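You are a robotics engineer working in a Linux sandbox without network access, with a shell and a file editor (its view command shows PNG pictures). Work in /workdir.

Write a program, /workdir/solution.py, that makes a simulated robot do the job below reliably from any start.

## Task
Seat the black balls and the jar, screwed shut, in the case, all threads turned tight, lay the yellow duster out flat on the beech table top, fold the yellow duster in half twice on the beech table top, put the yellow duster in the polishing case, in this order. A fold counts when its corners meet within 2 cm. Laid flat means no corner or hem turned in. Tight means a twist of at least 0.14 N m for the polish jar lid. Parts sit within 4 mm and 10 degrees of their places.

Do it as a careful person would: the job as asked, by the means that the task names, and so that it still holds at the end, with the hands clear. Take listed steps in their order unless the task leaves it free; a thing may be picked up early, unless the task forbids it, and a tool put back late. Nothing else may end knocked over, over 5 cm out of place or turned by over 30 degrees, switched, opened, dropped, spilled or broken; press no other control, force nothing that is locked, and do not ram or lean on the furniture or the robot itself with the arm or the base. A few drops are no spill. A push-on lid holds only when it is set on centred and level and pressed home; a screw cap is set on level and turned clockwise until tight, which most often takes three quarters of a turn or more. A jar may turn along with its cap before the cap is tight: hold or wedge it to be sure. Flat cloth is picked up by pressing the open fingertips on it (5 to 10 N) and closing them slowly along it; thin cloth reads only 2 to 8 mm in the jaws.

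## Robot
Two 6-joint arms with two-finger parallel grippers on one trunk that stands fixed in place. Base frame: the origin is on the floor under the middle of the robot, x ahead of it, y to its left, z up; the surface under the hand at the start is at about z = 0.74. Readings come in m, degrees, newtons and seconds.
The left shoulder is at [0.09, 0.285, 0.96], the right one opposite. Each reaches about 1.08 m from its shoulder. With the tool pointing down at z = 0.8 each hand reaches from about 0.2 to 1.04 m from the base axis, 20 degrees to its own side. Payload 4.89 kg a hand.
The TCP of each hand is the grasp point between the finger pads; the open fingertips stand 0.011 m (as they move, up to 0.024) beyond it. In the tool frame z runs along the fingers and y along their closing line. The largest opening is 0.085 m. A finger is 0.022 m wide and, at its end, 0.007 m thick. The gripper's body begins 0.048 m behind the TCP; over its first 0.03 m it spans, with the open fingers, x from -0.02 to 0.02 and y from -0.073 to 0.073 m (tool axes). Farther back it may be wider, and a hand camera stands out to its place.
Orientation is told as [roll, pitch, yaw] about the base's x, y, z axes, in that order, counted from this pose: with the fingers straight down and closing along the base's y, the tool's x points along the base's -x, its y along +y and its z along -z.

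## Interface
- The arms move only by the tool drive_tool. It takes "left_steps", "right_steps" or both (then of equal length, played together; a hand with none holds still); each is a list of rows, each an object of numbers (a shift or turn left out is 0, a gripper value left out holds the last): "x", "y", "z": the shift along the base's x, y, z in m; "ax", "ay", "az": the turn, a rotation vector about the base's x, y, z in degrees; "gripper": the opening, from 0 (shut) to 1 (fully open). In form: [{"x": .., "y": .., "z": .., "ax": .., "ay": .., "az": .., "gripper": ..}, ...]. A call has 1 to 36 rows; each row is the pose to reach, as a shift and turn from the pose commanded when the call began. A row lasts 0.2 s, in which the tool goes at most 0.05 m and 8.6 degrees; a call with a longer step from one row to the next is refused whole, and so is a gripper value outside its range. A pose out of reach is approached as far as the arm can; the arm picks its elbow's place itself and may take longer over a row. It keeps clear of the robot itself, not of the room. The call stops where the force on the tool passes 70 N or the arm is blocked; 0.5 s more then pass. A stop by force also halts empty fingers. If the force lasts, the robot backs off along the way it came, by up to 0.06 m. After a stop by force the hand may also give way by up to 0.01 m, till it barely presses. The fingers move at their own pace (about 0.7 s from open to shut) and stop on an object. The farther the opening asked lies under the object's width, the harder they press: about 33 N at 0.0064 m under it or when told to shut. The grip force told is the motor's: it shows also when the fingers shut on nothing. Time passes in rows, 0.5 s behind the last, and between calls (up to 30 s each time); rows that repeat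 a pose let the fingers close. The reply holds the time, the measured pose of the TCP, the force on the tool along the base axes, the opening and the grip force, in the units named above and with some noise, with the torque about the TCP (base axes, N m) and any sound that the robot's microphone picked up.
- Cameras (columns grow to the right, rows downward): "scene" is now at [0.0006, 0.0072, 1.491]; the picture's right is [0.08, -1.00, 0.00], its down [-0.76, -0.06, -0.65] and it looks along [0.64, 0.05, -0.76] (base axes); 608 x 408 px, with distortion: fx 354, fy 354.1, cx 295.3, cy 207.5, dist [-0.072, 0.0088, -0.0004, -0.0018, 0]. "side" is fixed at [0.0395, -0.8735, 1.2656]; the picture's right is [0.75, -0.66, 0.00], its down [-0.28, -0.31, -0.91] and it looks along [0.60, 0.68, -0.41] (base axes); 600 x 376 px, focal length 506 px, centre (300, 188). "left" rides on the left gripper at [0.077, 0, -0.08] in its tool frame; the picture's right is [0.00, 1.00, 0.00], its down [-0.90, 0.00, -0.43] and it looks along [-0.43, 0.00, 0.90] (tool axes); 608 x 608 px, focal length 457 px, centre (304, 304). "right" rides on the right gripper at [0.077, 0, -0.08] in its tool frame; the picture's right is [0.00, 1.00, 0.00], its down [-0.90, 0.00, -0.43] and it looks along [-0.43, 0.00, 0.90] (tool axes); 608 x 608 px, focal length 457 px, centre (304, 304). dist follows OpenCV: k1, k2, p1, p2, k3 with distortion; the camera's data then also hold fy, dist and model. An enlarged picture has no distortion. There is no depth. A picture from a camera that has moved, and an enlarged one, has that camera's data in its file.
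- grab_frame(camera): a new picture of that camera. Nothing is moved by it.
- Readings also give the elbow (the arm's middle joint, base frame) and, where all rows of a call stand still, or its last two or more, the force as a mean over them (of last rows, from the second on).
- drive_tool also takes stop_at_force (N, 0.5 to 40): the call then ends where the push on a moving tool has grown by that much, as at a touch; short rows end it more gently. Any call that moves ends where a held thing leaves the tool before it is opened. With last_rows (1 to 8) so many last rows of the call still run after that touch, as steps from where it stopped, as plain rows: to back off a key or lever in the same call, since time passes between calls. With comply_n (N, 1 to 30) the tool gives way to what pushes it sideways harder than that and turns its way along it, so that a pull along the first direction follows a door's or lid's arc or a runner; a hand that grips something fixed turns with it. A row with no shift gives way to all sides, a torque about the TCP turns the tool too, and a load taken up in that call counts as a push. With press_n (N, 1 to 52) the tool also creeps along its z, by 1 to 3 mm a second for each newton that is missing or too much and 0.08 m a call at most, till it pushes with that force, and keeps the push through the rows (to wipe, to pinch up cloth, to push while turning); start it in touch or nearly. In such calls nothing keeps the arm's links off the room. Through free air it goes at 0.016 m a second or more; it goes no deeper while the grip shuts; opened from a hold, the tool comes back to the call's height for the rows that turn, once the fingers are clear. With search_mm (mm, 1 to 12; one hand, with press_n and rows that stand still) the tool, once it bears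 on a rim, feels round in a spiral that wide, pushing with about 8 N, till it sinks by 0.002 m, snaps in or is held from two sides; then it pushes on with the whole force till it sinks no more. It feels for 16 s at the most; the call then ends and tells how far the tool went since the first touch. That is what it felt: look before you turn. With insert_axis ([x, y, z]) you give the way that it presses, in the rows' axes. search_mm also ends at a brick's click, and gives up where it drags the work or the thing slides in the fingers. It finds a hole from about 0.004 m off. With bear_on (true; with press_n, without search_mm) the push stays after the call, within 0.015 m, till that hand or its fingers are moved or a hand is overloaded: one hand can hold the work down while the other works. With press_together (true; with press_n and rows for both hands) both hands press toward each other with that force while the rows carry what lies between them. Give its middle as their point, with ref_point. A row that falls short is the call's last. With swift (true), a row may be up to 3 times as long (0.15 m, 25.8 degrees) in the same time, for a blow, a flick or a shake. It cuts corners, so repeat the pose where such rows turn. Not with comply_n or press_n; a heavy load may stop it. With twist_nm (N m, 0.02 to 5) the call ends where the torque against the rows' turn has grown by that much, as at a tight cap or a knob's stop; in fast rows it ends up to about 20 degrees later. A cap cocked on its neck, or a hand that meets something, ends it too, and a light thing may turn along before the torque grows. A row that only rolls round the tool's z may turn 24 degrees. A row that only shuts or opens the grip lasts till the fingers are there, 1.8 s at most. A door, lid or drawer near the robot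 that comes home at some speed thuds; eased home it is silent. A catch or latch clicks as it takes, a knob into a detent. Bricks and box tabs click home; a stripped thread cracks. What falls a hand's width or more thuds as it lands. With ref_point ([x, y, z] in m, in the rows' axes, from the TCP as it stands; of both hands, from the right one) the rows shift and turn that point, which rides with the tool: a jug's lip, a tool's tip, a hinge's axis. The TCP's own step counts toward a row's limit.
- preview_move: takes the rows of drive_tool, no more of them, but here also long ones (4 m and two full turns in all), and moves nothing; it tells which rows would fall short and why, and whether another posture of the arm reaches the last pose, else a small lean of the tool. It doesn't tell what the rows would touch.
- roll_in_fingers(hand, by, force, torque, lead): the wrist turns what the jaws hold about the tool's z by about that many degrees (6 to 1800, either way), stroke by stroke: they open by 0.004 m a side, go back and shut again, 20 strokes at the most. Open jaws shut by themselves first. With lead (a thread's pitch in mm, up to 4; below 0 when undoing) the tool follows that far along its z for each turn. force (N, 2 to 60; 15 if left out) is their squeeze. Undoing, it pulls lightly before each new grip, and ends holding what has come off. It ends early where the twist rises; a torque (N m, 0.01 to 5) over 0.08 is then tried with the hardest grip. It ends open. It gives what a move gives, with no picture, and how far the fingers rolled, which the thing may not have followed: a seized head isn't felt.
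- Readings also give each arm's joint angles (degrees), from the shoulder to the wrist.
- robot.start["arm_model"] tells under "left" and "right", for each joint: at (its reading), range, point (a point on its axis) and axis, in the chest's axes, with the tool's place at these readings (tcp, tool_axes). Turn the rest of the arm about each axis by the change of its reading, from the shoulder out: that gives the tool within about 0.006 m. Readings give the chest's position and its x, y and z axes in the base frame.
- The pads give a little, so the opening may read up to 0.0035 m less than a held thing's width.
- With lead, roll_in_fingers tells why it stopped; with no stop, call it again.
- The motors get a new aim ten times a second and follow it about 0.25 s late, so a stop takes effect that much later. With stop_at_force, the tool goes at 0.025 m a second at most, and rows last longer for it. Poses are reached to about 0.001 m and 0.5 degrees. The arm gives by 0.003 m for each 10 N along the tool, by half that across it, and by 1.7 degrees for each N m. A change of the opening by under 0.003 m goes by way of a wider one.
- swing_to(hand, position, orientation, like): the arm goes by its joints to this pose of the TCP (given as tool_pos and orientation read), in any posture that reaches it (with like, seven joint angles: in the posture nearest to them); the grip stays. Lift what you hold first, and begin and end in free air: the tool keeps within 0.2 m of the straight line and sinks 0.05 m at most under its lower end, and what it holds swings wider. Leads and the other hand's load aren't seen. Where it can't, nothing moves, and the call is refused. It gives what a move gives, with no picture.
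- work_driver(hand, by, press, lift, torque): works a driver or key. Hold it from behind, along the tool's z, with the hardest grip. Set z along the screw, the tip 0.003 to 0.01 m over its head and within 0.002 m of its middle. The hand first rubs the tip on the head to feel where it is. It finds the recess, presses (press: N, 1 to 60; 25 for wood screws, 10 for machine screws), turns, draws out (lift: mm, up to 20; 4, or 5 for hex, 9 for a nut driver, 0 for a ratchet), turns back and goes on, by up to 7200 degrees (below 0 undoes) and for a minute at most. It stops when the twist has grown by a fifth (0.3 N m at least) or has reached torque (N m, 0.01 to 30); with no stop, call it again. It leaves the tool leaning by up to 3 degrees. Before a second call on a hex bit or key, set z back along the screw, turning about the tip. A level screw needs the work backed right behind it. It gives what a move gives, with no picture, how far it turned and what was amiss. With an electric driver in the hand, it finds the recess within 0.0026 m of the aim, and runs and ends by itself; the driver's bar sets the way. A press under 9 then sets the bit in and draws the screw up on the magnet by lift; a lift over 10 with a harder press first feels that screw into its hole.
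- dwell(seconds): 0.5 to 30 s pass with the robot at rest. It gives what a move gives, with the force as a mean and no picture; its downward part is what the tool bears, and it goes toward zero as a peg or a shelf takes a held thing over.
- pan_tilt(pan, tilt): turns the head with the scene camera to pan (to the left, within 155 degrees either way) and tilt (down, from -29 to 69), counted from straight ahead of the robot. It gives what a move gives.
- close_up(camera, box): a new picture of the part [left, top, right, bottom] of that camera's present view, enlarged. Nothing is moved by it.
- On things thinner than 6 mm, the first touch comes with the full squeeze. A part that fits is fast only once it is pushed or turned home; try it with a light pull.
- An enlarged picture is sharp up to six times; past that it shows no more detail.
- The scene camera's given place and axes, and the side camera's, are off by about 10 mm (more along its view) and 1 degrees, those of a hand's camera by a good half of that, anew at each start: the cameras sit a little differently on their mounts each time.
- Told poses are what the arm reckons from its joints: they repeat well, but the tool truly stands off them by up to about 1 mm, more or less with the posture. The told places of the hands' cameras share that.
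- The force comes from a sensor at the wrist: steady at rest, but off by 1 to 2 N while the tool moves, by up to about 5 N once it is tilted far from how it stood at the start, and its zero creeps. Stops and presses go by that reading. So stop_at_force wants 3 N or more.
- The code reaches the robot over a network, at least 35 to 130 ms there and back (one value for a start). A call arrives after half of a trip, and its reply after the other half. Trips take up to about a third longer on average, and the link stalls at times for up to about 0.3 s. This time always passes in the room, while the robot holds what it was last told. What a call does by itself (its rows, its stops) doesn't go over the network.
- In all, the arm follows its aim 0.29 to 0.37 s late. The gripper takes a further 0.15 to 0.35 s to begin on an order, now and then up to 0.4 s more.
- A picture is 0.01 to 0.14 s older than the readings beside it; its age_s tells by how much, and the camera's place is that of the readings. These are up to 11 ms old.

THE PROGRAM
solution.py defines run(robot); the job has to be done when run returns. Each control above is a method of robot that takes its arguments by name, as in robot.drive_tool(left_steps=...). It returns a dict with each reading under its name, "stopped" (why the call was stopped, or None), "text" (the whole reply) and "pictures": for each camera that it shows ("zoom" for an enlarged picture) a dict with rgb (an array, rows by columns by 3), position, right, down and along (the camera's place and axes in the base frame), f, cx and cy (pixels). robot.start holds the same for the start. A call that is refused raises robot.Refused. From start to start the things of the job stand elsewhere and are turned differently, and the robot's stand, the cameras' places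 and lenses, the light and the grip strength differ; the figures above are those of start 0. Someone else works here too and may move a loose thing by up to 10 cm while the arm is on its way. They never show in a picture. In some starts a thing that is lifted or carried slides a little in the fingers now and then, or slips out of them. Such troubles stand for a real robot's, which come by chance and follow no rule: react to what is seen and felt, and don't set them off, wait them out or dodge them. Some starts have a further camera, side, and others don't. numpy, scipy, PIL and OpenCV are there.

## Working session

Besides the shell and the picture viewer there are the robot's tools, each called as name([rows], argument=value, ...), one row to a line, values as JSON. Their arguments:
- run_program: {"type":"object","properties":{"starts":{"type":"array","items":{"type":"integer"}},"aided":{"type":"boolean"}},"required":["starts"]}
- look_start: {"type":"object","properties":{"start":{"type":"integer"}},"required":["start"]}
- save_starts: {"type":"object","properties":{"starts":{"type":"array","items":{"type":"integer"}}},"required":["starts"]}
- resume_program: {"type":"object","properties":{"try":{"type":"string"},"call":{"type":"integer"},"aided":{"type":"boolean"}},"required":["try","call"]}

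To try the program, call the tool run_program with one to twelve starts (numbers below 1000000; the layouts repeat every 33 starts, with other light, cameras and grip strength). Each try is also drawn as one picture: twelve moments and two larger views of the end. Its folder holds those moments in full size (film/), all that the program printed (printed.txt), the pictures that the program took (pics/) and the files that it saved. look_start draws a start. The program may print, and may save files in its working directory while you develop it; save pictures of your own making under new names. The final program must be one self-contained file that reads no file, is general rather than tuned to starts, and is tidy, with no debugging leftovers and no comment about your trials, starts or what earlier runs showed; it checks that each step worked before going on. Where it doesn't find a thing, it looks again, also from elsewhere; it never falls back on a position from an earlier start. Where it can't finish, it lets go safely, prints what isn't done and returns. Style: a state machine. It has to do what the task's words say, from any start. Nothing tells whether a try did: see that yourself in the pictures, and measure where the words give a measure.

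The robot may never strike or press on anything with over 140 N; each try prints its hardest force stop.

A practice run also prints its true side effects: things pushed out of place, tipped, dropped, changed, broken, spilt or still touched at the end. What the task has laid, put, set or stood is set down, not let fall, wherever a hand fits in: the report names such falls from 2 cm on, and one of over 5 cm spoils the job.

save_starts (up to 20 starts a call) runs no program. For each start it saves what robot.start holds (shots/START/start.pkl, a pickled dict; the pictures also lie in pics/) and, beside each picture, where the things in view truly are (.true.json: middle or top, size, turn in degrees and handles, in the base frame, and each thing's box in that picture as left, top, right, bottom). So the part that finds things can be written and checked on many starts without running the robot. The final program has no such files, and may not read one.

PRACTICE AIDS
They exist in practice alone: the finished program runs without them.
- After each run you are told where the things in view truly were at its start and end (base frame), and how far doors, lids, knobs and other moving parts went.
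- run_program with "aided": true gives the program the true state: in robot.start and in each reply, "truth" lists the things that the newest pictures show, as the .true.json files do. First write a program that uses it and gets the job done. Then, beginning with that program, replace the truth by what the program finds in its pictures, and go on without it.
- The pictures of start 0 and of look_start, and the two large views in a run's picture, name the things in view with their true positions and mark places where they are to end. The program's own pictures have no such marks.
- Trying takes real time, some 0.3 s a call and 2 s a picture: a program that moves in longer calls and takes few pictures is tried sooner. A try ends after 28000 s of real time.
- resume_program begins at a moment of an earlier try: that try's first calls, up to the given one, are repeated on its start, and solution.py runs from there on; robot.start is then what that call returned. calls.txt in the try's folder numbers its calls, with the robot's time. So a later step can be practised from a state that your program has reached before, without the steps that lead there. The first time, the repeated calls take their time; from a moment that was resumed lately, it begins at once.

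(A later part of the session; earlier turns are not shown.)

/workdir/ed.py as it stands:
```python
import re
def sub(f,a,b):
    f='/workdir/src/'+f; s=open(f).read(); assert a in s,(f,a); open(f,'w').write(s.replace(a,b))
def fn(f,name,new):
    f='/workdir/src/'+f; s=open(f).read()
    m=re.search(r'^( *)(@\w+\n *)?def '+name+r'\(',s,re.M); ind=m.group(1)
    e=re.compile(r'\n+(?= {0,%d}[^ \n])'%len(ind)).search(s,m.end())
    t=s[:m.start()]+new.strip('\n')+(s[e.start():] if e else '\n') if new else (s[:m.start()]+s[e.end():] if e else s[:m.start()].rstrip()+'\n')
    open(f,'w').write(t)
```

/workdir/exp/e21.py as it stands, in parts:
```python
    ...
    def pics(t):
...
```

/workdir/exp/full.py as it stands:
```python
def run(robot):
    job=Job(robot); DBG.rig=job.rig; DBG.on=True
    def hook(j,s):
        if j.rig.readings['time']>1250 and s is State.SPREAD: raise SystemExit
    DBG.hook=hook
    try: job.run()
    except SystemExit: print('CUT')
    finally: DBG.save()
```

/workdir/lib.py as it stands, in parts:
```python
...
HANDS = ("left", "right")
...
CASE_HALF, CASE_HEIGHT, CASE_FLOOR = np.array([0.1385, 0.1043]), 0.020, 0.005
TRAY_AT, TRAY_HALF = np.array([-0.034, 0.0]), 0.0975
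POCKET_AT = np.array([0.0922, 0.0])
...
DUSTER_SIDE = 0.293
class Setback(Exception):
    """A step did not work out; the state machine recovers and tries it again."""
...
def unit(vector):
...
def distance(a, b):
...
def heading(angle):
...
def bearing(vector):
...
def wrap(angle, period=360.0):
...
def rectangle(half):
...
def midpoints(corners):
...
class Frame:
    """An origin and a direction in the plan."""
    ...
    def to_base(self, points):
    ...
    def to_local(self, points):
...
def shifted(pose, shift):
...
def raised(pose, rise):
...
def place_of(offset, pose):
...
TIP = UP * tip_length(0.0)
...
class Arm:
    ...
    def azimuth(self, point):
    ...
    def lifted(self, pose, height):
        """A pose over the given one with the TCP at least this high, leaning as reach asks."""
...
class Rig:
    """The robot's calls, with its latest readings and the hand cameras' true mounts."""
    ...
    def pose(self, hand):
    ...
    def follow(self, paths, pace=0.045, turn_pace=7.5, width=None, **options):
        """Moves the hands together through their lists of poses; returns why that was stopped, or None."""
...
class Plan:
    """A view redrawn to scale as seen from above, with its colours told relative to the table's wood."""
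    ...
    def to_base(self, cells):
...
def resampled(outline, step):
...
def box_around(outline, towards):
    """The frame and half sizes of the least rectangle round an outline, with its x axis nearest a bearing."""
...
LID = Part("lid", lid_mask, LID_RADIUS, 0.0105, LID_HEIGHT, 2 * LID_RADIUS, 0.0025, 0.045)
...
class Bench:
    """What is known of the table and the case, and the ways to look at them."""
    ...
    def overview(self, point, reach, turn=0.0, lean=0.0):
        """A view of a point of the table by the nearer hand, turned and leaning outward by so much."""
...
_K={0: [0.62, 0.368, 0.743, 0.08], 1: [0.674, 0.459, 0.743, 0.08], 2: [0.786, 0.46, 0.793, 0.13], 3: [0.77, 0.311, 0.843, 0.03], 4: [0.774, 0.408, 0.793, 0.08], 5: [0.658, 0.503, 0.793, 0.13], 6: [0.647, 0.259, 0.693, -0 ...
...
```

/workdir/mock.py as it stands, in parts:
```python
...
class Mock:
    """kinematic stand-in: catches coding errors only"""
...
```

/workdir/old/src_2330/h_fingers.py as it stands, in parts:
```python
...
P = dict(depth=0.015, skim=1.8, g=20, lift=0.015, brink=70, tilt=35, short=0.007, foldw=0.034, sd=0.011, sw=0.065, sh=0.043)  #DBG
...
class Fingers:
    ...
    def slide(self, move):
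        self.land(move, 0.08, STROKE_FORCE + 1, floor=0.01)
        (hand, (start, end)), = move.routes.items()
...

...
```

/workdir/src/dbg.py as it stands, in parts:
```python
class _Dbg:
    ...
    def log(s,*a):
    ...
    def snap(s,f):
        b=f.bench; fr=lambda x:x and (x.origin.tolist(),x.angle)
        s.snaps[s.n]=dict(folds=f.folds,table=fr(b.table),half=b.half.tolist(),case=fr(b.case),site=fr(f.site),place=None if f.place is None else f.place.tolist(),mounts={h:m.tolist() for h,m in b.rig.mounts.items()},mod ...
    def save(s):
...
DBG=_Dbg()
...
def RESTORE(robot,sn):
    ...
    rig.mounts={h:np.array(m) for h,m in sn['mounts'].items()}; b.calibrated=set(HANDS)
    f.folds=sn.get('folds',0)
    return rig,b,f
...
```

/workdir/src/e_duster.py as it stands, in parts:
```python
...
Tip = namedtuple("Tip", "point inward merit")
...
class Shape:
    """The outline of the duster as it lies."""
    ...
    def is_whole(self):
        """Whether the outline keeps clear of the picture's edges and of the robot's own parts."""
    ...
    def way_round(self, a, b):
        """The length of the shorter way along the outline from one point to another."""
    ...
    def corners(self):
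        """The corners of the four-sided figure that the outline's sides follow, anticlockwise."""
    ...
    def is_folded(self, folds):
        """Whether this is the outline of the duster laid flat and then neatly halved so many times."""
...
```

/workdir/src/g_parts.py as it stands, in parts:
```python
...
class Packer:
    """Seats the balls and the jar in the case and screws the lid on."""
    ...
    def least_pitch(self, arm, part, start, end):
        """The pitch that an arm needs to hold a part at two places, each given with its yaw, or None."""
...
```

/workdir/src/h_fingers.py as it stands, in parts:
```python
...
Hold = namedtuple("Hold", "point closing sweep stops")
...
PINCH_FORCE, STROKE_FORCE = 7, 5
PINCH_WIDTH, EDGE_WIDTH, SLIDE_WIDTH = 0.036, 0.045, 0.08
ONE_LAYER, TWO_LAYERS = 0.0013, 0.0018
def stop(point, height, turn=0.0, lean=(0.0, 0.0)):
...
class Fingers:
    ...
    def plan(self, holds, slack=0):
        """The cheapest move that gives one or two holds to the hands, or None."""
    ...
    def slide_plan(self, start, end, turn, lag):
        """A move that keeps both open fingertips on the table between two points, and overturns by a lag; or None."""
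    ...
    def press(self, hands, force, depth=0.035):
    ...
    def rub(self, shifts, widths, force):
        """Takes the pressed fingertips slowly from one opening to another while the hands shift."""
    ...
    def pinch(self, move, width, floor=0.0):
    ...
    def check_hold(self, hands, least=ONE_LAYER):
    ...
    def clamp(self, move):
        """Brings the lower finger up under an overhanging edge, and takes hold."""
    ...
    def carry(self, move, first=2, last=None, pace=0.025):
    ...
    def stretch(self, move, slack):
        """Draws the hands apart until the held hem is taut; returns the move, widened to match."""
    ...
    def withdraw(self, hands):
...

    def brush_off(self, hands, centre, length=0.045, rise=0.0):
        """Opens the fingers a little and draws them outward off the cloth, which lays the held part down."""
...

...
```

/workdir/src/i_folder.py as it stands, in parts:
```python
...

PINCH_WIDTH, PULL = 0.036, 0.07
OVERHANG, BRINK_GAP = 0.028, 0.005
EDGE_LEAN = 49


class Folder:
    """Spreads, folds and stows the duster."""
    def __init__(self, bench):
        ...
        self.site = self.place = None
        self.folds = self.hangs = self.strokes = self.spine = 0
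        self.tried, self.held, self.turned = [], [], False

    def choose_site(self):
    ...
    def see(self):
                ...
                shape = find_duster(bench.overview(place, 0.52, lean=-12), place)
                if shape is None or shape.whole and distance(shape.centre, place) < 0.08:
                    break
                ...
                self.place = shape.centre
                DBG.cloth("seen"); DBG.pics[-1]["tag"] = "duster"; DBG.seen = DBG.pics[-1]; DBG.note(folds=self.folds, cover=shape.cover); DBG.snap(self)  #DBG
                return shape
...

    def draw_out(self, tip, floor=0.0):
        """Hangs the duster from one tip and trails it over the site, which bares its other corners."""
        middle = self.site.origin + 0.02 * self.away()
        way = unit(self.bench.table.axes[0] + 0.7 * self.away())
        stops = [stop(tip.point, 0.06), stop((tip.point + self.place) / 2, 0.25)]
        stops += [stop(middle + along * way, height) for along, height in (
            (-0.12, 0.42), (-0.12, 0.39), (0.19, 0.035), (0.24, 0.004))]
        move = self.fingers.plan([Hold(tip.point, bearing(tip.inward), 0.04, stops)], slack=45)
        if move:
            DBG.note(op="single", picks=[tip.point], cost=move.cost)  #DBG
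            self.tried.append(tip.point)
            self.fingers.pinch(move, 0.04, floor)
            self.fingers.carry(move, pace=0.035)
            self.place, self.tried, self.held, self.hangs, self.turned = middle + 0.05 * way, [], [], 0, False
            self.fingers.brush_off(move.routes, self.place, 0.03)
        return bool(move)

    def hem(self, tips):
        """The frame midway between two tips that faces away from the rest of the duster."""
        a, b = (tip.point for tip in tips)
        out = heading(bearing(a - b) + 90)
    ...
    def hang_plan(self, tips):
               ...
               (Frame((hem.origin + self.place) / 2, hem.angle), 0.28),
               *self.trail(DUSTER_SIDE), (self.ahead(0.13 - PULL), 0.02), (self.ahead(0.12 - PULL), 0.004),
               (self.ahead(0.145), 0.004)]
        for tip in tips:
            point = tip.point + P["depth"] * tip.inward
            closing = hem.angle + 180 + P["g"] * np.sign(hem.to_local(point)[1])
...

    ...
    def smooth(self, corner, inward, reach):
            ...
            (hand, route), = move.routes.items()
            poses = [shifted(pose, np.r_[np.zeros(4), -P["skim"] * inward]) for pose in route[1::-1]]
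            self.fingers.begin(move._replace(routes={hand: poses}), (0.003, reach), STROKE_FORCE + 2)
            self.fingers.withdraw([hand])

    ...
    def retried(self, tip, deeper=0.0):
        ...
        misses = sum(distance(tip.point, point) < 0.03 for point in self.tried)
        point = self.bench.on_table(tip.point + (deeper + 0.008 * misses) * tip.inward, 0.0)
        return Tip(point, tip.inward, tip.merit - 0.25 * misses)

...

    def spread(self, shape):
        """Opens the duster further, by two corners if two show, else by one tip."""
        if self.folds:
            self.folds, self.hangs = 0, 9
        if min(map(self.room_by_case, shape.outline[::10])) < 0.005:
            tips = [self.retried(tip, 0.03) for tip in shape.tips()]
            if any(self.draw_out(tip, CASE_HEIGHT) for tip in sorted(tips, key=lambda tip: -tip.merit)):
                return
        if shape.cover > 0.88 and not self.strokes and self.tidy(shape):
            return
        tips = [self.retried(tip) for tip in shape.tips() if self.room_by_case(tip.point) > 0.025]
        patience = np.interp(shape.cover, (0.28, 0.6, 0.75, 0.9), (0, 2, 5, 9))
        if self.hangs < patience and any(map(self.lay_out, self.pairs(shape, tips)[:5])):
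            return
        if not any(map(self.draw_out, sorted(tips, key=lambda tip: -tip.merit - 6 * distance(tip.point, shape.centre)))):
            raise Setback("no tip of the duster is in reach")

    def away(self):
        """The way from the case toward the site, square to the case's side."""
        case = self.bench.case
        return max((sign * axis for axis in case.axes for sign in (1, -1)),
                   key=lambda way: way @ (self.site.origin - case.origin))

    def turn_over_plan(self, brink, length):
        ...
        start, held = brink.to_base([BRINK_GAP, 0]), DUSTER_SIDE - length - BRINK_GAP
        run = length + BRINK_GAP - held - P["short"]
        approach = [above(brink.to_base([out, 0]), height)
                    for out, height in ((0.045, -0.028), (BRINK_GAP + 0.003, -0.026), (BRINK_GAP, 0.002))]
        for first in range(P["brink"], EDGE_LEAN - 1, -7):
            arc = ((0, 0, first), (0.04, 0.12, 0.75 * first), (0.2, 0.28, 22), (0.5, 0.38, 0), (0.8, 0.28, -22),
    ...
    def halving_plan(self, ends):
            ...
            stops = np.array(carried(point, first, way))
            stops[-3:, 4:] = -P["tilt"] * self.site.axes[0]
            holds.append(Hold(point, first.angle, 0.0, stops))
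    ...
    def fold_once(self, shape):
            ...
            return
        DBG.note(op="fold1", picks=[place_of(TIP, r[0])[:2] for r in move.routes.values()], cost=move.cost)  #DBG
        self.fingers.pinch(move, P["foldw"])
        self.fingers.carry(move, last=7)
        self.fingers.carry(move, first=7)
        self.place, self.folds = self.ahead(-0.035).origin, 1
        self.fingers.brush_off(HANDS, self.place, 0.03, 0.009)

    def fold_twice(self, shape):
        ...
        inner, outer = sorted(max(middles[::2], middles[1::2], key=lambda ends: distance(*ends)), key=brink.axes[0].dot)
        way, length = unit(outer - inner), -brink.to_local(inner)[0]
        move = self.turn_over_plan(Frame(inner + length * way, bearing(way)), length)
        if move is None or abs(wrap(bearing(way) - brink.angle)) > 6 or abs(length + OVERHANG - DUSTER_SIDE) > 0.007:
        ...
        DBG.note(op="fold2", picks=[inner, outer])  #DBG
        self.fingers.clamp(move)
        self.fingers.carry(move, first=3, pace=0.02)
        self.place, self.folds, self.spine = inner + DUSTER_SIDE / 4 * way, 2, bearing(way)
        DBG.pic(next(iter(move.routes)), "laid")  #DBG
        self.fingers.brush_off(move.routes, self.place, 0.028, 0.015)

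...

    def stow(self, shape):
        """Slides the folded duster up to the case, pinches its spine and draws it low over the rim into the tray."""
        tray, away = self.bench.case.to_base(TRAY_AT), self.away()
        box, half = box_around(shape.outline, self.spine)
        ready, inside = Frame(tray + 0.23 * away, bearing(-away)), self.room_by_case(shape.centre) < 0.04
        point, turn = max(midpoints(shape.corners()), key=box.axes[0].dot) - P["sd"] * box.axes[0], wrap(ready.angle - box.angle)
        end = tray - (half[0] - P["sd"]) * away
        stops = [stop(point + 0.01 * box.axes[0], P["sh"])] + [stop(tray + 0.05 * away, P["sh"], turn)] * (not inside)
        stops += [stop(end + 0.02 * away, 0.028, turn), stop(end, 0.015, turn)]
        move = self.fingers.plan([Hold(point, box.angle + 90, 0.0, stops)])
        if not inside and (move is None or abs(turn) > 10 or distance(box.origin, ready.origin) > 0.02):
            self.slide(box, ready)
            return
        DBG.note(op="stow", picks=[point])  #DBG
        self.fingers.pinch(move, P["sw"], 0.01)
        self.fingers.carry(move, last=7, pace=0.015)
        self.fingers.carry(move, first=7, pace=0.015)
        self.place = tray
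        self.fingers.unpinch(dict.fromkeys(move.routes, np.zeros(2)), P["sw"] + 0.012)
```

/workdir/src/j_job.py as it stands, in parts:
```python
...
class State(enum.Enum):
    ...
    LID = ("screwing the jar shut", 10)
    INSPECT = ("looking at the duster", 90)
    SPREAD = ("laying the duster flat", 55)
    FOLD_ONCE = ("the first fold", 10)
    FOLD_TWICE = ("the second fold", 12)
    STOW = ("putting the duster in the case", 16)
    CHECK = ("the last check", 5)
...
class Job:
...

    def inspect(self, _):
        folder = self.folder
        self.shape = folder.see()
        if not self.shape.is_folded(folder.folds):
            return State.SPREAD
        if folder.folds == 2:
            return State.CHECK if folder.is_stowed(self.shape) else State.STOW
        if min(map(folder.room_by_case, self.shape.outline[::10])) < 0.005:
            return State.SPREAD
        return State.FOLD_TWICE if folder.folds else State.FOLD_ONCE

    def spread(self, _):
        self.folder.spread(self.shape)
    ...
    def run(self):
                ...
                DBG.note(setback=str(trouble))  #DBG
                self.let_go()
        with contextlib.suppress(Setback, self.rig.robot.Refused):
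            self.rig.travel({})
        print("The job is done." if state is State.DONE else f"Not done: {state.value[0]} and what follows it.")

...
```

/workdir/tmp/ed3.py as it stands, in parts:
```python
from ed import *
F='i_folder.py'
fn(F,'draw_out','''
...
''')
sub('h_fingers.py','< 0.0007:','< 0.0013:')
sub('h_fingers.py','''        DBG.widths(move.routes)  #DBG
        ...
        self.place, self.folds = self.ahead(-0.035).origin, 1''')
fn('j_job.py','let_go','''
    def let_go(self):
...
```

```bash
cd /workdir; cat > tmp/x.py <<'E'
from ed import *
f='h_fingers.py'
fn(f,'unpinch','''
    def unpinch(self, move, width):
        """Makes a move's last leg pressed on the cloth and opens on the way, which draws the pinched folds flat."""
        rig, shifts = self.rig, {}
        for hand, route in move.routes.items():
            step, line = route[-4] - route[-5], heading(route[-5][3] + 90)
            shifts[hand] = np.r_[line * np.copysign(math.hypot(*step[:2]), line @ step[:2]), step[2:]]
        self.press(shifts, STROKE_FORCE)
        self.rub(shifts, (0.004, width + 0.012), STROKE_FORCE)
        rig.follow({hand: [shifted(rig.pose(hand), pose - route[-4]) for pose in route[-3:]]
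                    for hand, route in move.routes.items()}, pace=0.012, press_n=STROKE_FORCE)
        self.withdraw(shifts)
''')
fn(f,'outward','')
fn(f,'brush_off','''
    def brush_off(self, hands, way, rise):
        """Opens the fingers a little and draws them off the cloth this way, which lays the held part down."""
        rig = self.rig
        rig.follow({hand: [raised(rig.pose(hand), rise / 3)] * 3 for hand in hands}, width=0.016)
        ends = {hand: shifted(rig.pose(hand), np.r_[0.03 * way, rise]) for hand in hands}
        rig.follow({hand: [rig.arms[hand].lifted(end, 0)] for hand, end in ends.items()}, pace=0.01)
        self.withdraw(hands)
''')
f='i_folder.py'
sub(f,'''PINCH_WIDTH, PULL = 0.036, 0.07
OVERHANG, BRINK_GAP = 0.028, 0.005
EDGE_LEAN = 49
''','''PINCH_DEPTH, SPINE_DEPTH, SPINE_WIDTH = 0.015, 0.011, 0.065
OVERHANG, BRINK_GAP = 0.028, 0.005
''')
sub(f,'''        self.folds = self.hangs = self.strokes = self.spine = 0
        self.tried, self.held, self.turned = [], [], False
''','''        self.hangs = self.strokes = self.spins = 0
        self.spines, self.held, self.tried = [], [], []

    def laid(self, place, move, spines=()):
        """Notes where a move has left the duster, where it held it, and the bearings of the spines of its folds."""
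        self.place, self.spines = place, list(spines)
        self.held = [place_of(TIP, route[-1])[:2] for route in move.routes.values()]
        self.tried, self.strokes, self.spins = [], 0, 0
''')
sub(f,"shape.whole and","shape.is_whole() and")
sub(f,"folds=self.folds,","folds=len(self.spines),")
fn(f,'draw_out','''
    def draw_out(self, tip, floor=0.0):
        """Hangs the duster from one tip and trails it over the site; tells whether that could be done."""
        middle = self.site.origin + 0.02 * self.away()
        way = unit(self.bench.table.axes[0] + 0.7 * self.away())
        point, turn = tip.point + PINCH_DEPTH * tip.inward, wrap(bearing(-way) - bearing(tip.inward))
        stops = [stop(point, 0.06), stop((point + self.place) / 2, 0.25)]
        stops += [stop(middle + along * way, height, turn) for along, height in (
            (-0.14, 0.41), (-0.14, 0.38), (0.14, 0.035), (0.15, 0.004), (0.24, 0.004))]
        move = self.fingers.plan([Hold(point, bearing(tip.inward), PINCH_WIDTH, stops)], slack=45)
        if move:
            DBG.note(op="single", picks=[tip.point], cost=move.cost)  #DBG
            self.tried.append(tip.point)
            self.fingers.pinch(move, PINCH_WIDTH, floor)
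            self.fingers.carry(move, last=-4, pace=0.035)
            self.hangs = 0
            self.laid(middle + 0.05 * way, move)
            self.fingers.unpinch(move, PINCH_WIDTH)
        return bool(move)
''')
sub(f,'P["depth"]','PINCH_DEPTH'); sub(f,'P["g"]','20'); sub(f,'-P["skim"] * inward','-1.8 * inward'); sub(f,'STROKE_FORCE + 2','STROKE_FORCE + 1')
sub(f,'P["short"]','0.007'); sub(f,'range(P["brink"], EDGE_LEAN - 1, -7)','(70, 63, 56, 49)'); sub(f,'-P["tilt"]','-35'); sub(f,'P["foldw"]','0.034')
fn(f,'lay_out','''
    def lay_out(self, shape, tips):
        """Lays the duster out by two tips, or first turns it for that; tells whether either could be done."""
        move, facing = self.hang_plan(tips), self.hem(tips).angle
        if self.spins < 2 and (move is None or move.cost > 2.6 + self.spins and abs(wrap(facing - self.site.angle)) > 30):
            self.spins += 1
            self.slide(Frame(self.place, facing), self.ahead(-0.02), lag=40 * shape.cover)
            return True
        if move is None:
            return False
        DBG.note(op="pair", picks=[tip.point for tip in tips], cost=move.cost, ends=[r[-1] for r in move.routes.values()])  #DBG
        self.tried += [tip.point for tip in tips]
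        self.fingers.pinch(move, PINCH_WIDTH)
        self.hangs += 1
        self.fingers.carry(move, last=7, pace=0.035)
        slack = DUSTER_SIDE - 0.005 - distance(tips[0].point, tips[1].point)
        if slack > 0.01:
            move = self.fingers.stretch(move, slack)
        self.fingers.carry(move, first=7, last=-4, pace=0.03)
        self.laid(self.ahead(-0.02).origin, move)
        self.fingers.unpinch(move, PINCH_WIDTH)
        return True
''')
sub(f,"tip.merit - 0.25 * misses","tip.merit - 0.4 * misses")
sub(f,"0.008 * misses","0.005 * misses")
fn(f,'pairs','''
    def hem_merit(self, shape, tips):
        """The log of the odds that two tips are the ends of one hem, less if it has to be turned or was just held."""
        a, b = (tip.point for tip in tips)
        across = Frame(a, bearing(b - a)).to_local(shape.outline)[:, 1]
        bulge, misfit = min(across.max(), -across.min()), abs(shape.way_round(a, b) - 0.29)
        merit = 0.8 * sum(tip.merit for tip in tips) - 0.87 * np.log(10 * misfit + 0.1) - 24 * bulge
        again = sum(distance(point, held) < 0.06 for point in (a, b) for held in self.held) >= 2
        turn = abs(wrap(self.hem(tips).angle - self.site.angle))
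        return merit - 200 * max(distance(a, b) - 0.297, 0) - 2 * again - (0.2 + self.spins) * turn / 120
''')
fn(f,'spread','''
    def spread(self, shape):
        """Opens the duster further: by two tips, or by one where that has long been in vain."""
        if len(self.spines) == 2:
            self.hangs = math.inf
        self.spines = []
        if min(map(self.room_by_case, shape.outline[::10])) < 0.005:
            tips = [self.retried(tip, 0.015) for tip in shape.tips()]
            if any(self.draw_out(tip, CASE_HEIGHT) for tip in sorted(tips, key=lambda tip: -tip.merit)):
                return
        if shape.cover > 0.88 and not self.strokes and self.tidy(shape):
            return
        tips = [self.retried(tip) for tip in shape.tips() if self.room_by_case(tip.point) > 0.025]
        pairs = [(a, b) for a, b in itertools.combinations(tips, 2) if 0.15 < distance(a.point, b.point) < 0.315]
        pairs.sort(key=lambda pair: -self.hem_merit(shape, pair))
        patience = np.interp(shape.cover, (0.3, 0.6, 0.9), (3, 6, 12))
        if self.hangs < patience and any(self.lay_out(shape, pair) for pair in pairs[:5]):
            return
        tips.sort(key=lambda tip: -tip.merit - 15 * distance(tip.point, shape.centre))
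        if not any(map(self.draw_out, tips)):
            raise Setback("no tip of the duster is in reach")
''')
sub(f,'''        self.place, self.folds = self.ahead(-0.035).origin, 1
        self.fingers.brush_off(HANDS, self.place, 0.03, 0.009)''','''        self.laid(self.ahead(-0.035).origin, move, [self.site.angle])
        self.fingers.brush_off(HANDS, self.site.axes[0], 0.009)''')
sub(f,'''        DBG.note(op="fold1",''','''        self.bench.overview(self.place, 0.5, -80); DBG.pics[-1]["tag"] = "side"  #DBG
        DBG.note(op="fold1",''')
sub(f,"-brink.to_local(inner)[0]\n","-brink.to_local(inner)[0] - 0.003 * bool(self.tried)\n")
sub(f,'''        self.fingers.clamp(move)
        self.fingers.carry(move, first=3, pace=0.02)
        self.place, self.folds, self.spine = inner + DUSTER_SIDE / 4 * way, 2, bearing(way)
''','''        self.tried.append(outer)
        self.fingers.clamp(move)
        self.fingers.check_hold(move.routes, TWO_LAYERS if len(self.tried) < 3 else 0.0)
        self.fingers.carry(move, first=3, pace=0.02)
        self.laid(inner + DUSTER_SIDE / 4 * way, move, [*self.spines, bearing(way)])
''')
sub(f,"self.fingers.brush_off(move.routes, self.place, 0.028, 0.015)","self.fingers.brush_off(move.routes, -way, 0.015)")
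fn(f,'slide','''
    def slide(self, start, goal, lag=0.0):
        """Slides the duster, whose rim may lag in a turn, from one frame to another or as far as a hand reaches well."""
        plans = []
        for share in (1.0, 0.7, 0.5, 0.3):
            shift, turn = share * (goal.origin - start.origin), share * wrap(goal.angle - start.angle)
            move = self.fingers.slide_plan(start.origin, start.origin + shift, turn, np.clip(turn / 2, -lag, lag))
            plans.append((move.cost - share if move else np.inf, move, shift, turn))
        _, move, shift, turn = min(plans, key=lambda plan: plan[0])
        DBG.note(op="slide", cost=move and move.cost)  #DBG
        self.fingers.slide(move)
        end = Frame(start.origin + shift, start.angle + turn)
        self.place, *self.held = end.to_base(start.to_local([self.place, *self.held]))
        self.spines = [spine + turn for spine in self.spines]
''')
fn(f,'stow','''
    def stow(self, shape):
        """Slides the folded duster up to the case, pinches its spine and draws it low over the rim into the tray."""
        tray, away = self.bench.case.to_base(TRAY_AT), self.away()
        box, half = box_around(shape.outline, self.spines[1])
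        ready, inside = Frame(tray + 0.23 * away, bearing(-away)), self.room_by_case(shape.centre) < 0.04
        point = max(midpoints(shape.corners()), key=box.axes[0].dot) - SPINE_DEPTH * box.axes[0]
        turn, end = wrap(ready.angle - box.angle), tray - (half[0] - SPINE_DEPTH) * away
        pull = 0.012 * ready.axes[1] * np.sign(heading(self.spines[0]) @ box.axes[1])
        stops = [stop(point + 0.01 * box.axes[0], 0.043)] + [stop(tray + 0.05 * away - pull, 0.043, turn)] * (not inside)
        stops += [stop(end + 0.02 * away - pull, 0.028, turn), stop(end - pull, 0.015, turn), stop(end + pull, 0.015, turn)]
        move = self.fingers.plan([Hold(point, box.angle + 90, 0.0, stops)])
        if not inside and (move is None or abs(turn) > 10 or distance(box.origin + pull, ready.origin) > 0.02):
            self.slide(Frame(box.origin + Frame((0, 0), -turn).to_base(pull), box.angle), ready)
            return
        DBG.note(op="stow", picks=[point])  #DBG
        self.fingers.pinch(move, SPINE_WIDTH, 0.01)
        DBG.pic(next(iter(move.routes)), "laid")  #DBG
        self.fingers.carry(move, last=7, pace=0.015)
        DBG.pic(next(iter(move.routes)), "laid")  #DBG
        self.fingers.carry(move, first=7, last=-4, pace=0.015)
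        DBG.pic(next(iter(move.routes)), "laid")  #DBG
        self.laid(tray, move, [spine + turn for spine in self.spines])
        self.fingers.unpinch(move, SPINE_WIDTH)
''')
f='j_job.py'
fn(f,'inspect','''
    def inspect(self, _):
        folder, folds = self.folder, len(self.folder.spines)
        self.shape = folder.see()
        if not self.shape.is_folded(folds):
            return State.SPREAD
        if folds == 2:
            return State.CHECK if folder.is_stowed(self.shape) else State.STOW
        if min(map(folder.room_by_case, self.shape.outline[::10])) < 0.005:
            return State.SPREAD
        return State.FOLD_TWICE if folds else State.FOLD_ONCE
''')
sub(f,'''                self.let_go()
''','''                self.let_go()
                if state in (State.SPREAD, State.FOLD_ONCE, State.FOLD_TWICE, State.STOW):
                    state = State.INSPECT
''')
sub(f,'duster", 90)','duster", 170)'); sub(f,'flat", 55)','flat", 110)'); sub(f,'first fold", 10','first fold", 14'); sub(f,'second fold", 12','second fold", 24'); sub(f,'in the case", 16','in the case", 20')
sub('dbg.py','folds=f.folds','spines=[float(x) for x in f.spines]'); sub('dbg.py',"f.folds=sn.get('folds',0)","f.spines=sn.get('spines',[])")
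E
python3 - < tmp/x.py; sed -n '/def stow/,$p' src/i_folder.py | head -16
```

```text
    def stow(self, shape):
        """Slides the folded duster up to the case, pinches its spine and draws it low over the rim into the tray."""
        tray, away = self.bench.case.to_base(TRAY_AT), self.away()
        box, half = box_around(shape.outline, self.spines[1])
        ready, inside = Frame(tray + 0.23 * away, bearing(-away)), self.room_by_case(shape.centre) < 0.04
        point = max(midpoints(shape.corners()), key=box.axes[0].dot) - SPINE_DEPTH * box.axes[0]
        turn, end = wrap(ready.angle - box.angle), tray - (half[0] - SPINE_DEPTH) * away
        pull = 0.012 * ready.axes[1] * np.sign(heading(self.spines[0]) @ box.axes[1])
        stops = [stop(point + 0.01 * box.axes[0], 0.043)] + [stop(tray + 0.05 * away - pull, 0.043, turn)] * (not inside)
        stops += [stop(end + 0.02 * away - pull, 0.028, turn), stop(end - pull, 0.015, turn), stop(end + pull, 0.015, turn)]
        move = self.fingers.plan([Hold(point, box.angle + 90, 0.0, stops)])
        if not inside and (move is None or abs(turn) > 10 or distance(box.origin + pull, ready.origin) > 0.02):
            self.slide(Frame(box.origin + Frame((0, 0), -turn).to_base(pull), box.angle), ready)
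            return
        DBG.note(op="stow", picks=[point])  #DBG
        self.fingers.pinch(move, SPINE_WIDTH, 0.01)
```

```bash
cd /workdir; cat > tmp/x.py <<'E'
from ed import *
f='i_folder.py'
sub(f,'''(self.ahead(0.13 - PULL), 0.02), (self.ahead(0.12 - PULL), 0.004),
               (self.ahead(0.145), 0.004)]''','''(self.ahead(0.06), 0.02), (self.ahead(0.05), 0.004), (self.ahead(0.15), 0.004)]''')
s=open('src/'+f).read(); a=s.index("        tray, away = self.bench.case.to_base(TRAY_AT), self.away()"); b=s.index('        DBG.note(op="stow"')
s=s[:a]+'''        tray = Frame(self.bench.case.to_base(TRAY_AT), bearing(-self.away()))
        box, half = box_around(shape.outline, self.spines[1])
        point = max(midpoints(shape.corners()), key=box.axes[0].dot) - SPINE_DEPTH * box.axes[0]
        turn, end = wrap(tray.angle - box.angle), half[0] - SPINE_DEPTH
        open_side = -0.012 * np.sign(heading(self.spines[0]) @ box.axes[1])
        ready, inside = Frame(tray.to_base([-0.23, open_side]), tray.angle), self.room_by_case(shape.centre) < 0.04
        way = [] if inside else [(-0.05, open_side, 0.043)]
        way += [(end - 0.02, open_side, 0.028), (end, open_side, 0.015), (end, -open_side, 0.015)]
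        stops = [stop(point + 0.01 * box.axes[0], 0.043)] + [stop(tray.to_base(at), rise, turn) for *at, rise in way]
        move = self.fingers.plan([Hold(point, box.angle + 90, 0.0, stops)])
        if not inside and (move is None or abs(turn) > 10 or distance(box.origin, ready.origin) > 0.02):
            self.slide(box, ready)
            return
'''+s[b:].replace("self.laid(tray, move","self.laid(tray.origin, move")
open('src/'+f,'w').write(s)
E
python3 - < tmp/x.py; python3 build.py dbg exp/full.py; cat > tmp/d.py <<'E'
from an import *
from mock import Mock
import time,lib
class FP:
    def __init__(s,C):
        s.scale=.001; s.corner=C.mean(0)-.25; st=np.arange(500); s.points=s.corner+np.stack(np.meshgrid(st,st),-1)*.001; s.light=s.red=s.seen=np.zeros((500,500))
    to_cells=Plan.to_cells; inside=Plan.inside
for s in (0,31,10,17,23,13,20,6,3):
    k=lib._K[s]; ang=-45*(s==10); tb=Frame(k[2:],ang); cs=tb.to_base([-.03,-.315])
    rig=Rig(Mock(s));b=Bench(rig);f=Folder(b);b.table=tb;b.half=np.array([.287,.595]);b.case=Frame(cs,ang);rig.facing=ang
    f.site=f.choose_site();f.place=f.site.origin;C=f.site.to_base(rectangle(.146));o=[s,tb.to_local(f.site.origin).round(2),f.site.angle-ang]; f.held=[]
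    seat=np.r_[b.case.to_base(POCKET_AT),.055]; arm=rig.arms['right']; o.append('lid %s'%Packer(b).least_pitch(arm,LID,(np.r_[cs,0],0),(seat,arm.azimuth(seat)+9)))
    T=[Tip(c,unit(f.place-c),1) for c in C]
    for nm,i,j in(('L',0,1),('R',2,3),('F',3,0),('N',1,2)):
        t=time.time(); m=f.hang_plan([T[i],T[j]]); o.append(nm+(':%.1f'%m.cost+str([(round(wrap(r[-1][3]+90-f.site.angle,180)),round(np.linalg.norm(r[-1][4:]))) for r in m.routes.values()]).replace(' ','') if m else '-')+'(%.0fs)'%(time.time()-t))
    def do(g,C):
        DBG.seen={}; f.place=C.mean(0)
        try: g(Shape(resampled(C,.001),FP(C)))
        except Setback as e: o.append(str(e))
        o.append('%s:%.1f'%(DBG.seen.get('op'),DBG.seen.get('cost') or 0)); return DBG.seen.get('op')
    do(f.spread,C); do(f.spread,C-f.site.axes[0]*.02); f.hangs=99; do(f.spread,Frame(k[:2],20).to_base(rectangle(.06)))
    do(f.fold_once,C); br=f.choose_brink(); m=f.turn_over_plan(br,.265); o+=[tb.to_local(br.origin).round(2),list(m.routes),round(m.cost,3)]
    while do(f.fold_twice,Frame(f.place,f.spines[0]).to_base(rectangle(np.array([.073,.146]))))=='slide' and len(o)<24: pass
    while do(f.stow,Frame(f.place,f.spines[1]).to_base(rectangle(.073)))=='slide' and len(o)<26: pass
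    print(*o)
E
python3 - < tmp/d.py
```

```text
0 [-0.09  0.06] 0.0 lid 0 L:3.3[(25,0),(20,0)](1s) R:1.4[(-20,10),(20,0)](1s) F:0.2[(-20,0),(20,0)](1s) N-(0s) pair:0.2 pair:1.4 single:0.1 fold1:0.4 [-0.1  0.6] ['left'] -70 slide:0.0 fold2:0.0 slide:0.0 stow:0.0
31 [-0.09  0.  ] 0.0 lid 18 L-(1s) R:5.8[(-5,42),(-10,0)](1s) F:3.1[(-20,28),(20,2)](1s) N-(0s) pair:3.1 slide:0.0 single:0.7 fold1:2.2 [-0.18  0.6 ] ['left'] -49 slide:0.0 fold2:0.0 slide:0.0 stow:0.0
10 [-0.04  0.18] 60.0 lid 0 L-(0s) R-(0s) F:2.4[(-20,0),(20,26)](0s) N-(0s) pair:2.4 slide:0.0 single:1.7 fold1:3.1 [-0.29  0.18] ['right'] -70 slide:0.0 fold2:0.0 slide:0.0 stow:0.0
17 [-0.09  0.06] 0.0 lid 0 L:0.8[(-20,0),(20,0)](1s) R:1.4[(-20,0),(20,10)](1s) F:0.1[(-20,0),(20,0)](1s) N-(0s) pair:0.1 pair:0.8 single:0.1 fold1:0.3 [-0.1  0.6] ['left'] -70 slide:0.0 fold2:0.0 slide:0.0 stow:0.0
23 [-0.09  0.06] 0.0 lid 0 L-(1s) R:1.3[(-20,10),(20,0)](1s) F:0.2[(-20,0),(20,0)](0s) N-(0s) pair:0.2 pair:1.3 single:0.1 fold1:0.6 [-0.12  0.6 ] ['left'] -70 slide:0.0 fold2:0.0 slide:0.0 stow:0.0
13 [-0.09  0.12] 0.0 lid 0 L:5.6[(25,10),(20,20)](1s) R:5.6[(-20,20),(-25,10)](2s) F:0.2[(-20,0),(20,0)](1s) N-(0s) pair:0.2 slide:0.0 single:0.4 fold1:1.4 [-0.1  0.6] ['left'] -70 slide:0.0 fold2:0.0 slide:0.0 slide:0.0 stow:0.0
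20 [-0.09  0.  ] 0.0 lid 8 L-(1s) R:2.9[(-20,12),(5,10)](1s) F:1.3[(-20,12),(20,0)](1s) N-(0s) pair:1.3 slide:0.0 single:0.2 fold1:1.6 [-0.18  0.6 ] ['left'] -63 slide:0.0 fold2:0.0 slide:0.0 stow:0.0
6 [-0.09  0.06] 0.0 lid 0 L:1.2[(-5,0),(20,0)](1s) R:1.5[(-20,0),(20,10)](1s) F:0.1[(-20,0),(20,0)](0s) N-(0s) pair:0.1 pair:1.2 single:0.0 fold1:0.3 [-0.1  0.6] ['left'] -70 slide:0.0 fold2:0.0 slide:0.0 stow:0.0
3 [-0.09  0.02] 0.0 lid 0 L:4.3[(25,0),(20,10)](1s) R:2.6[(-20,10),(5,0)](1s) F:0.2[(-20,0),(20,0)](1s) N-(0s) pair:0.2 slide:0.0 single:0.0 fold1:0.8 [-0.1  0.6] ['left'] -70 slide:0.0 fold2:0.0 slide:0.0 stow:0.0
```

```bash
cd /workdir; cp -r src old/src_0100
```

```text
(no output)
```

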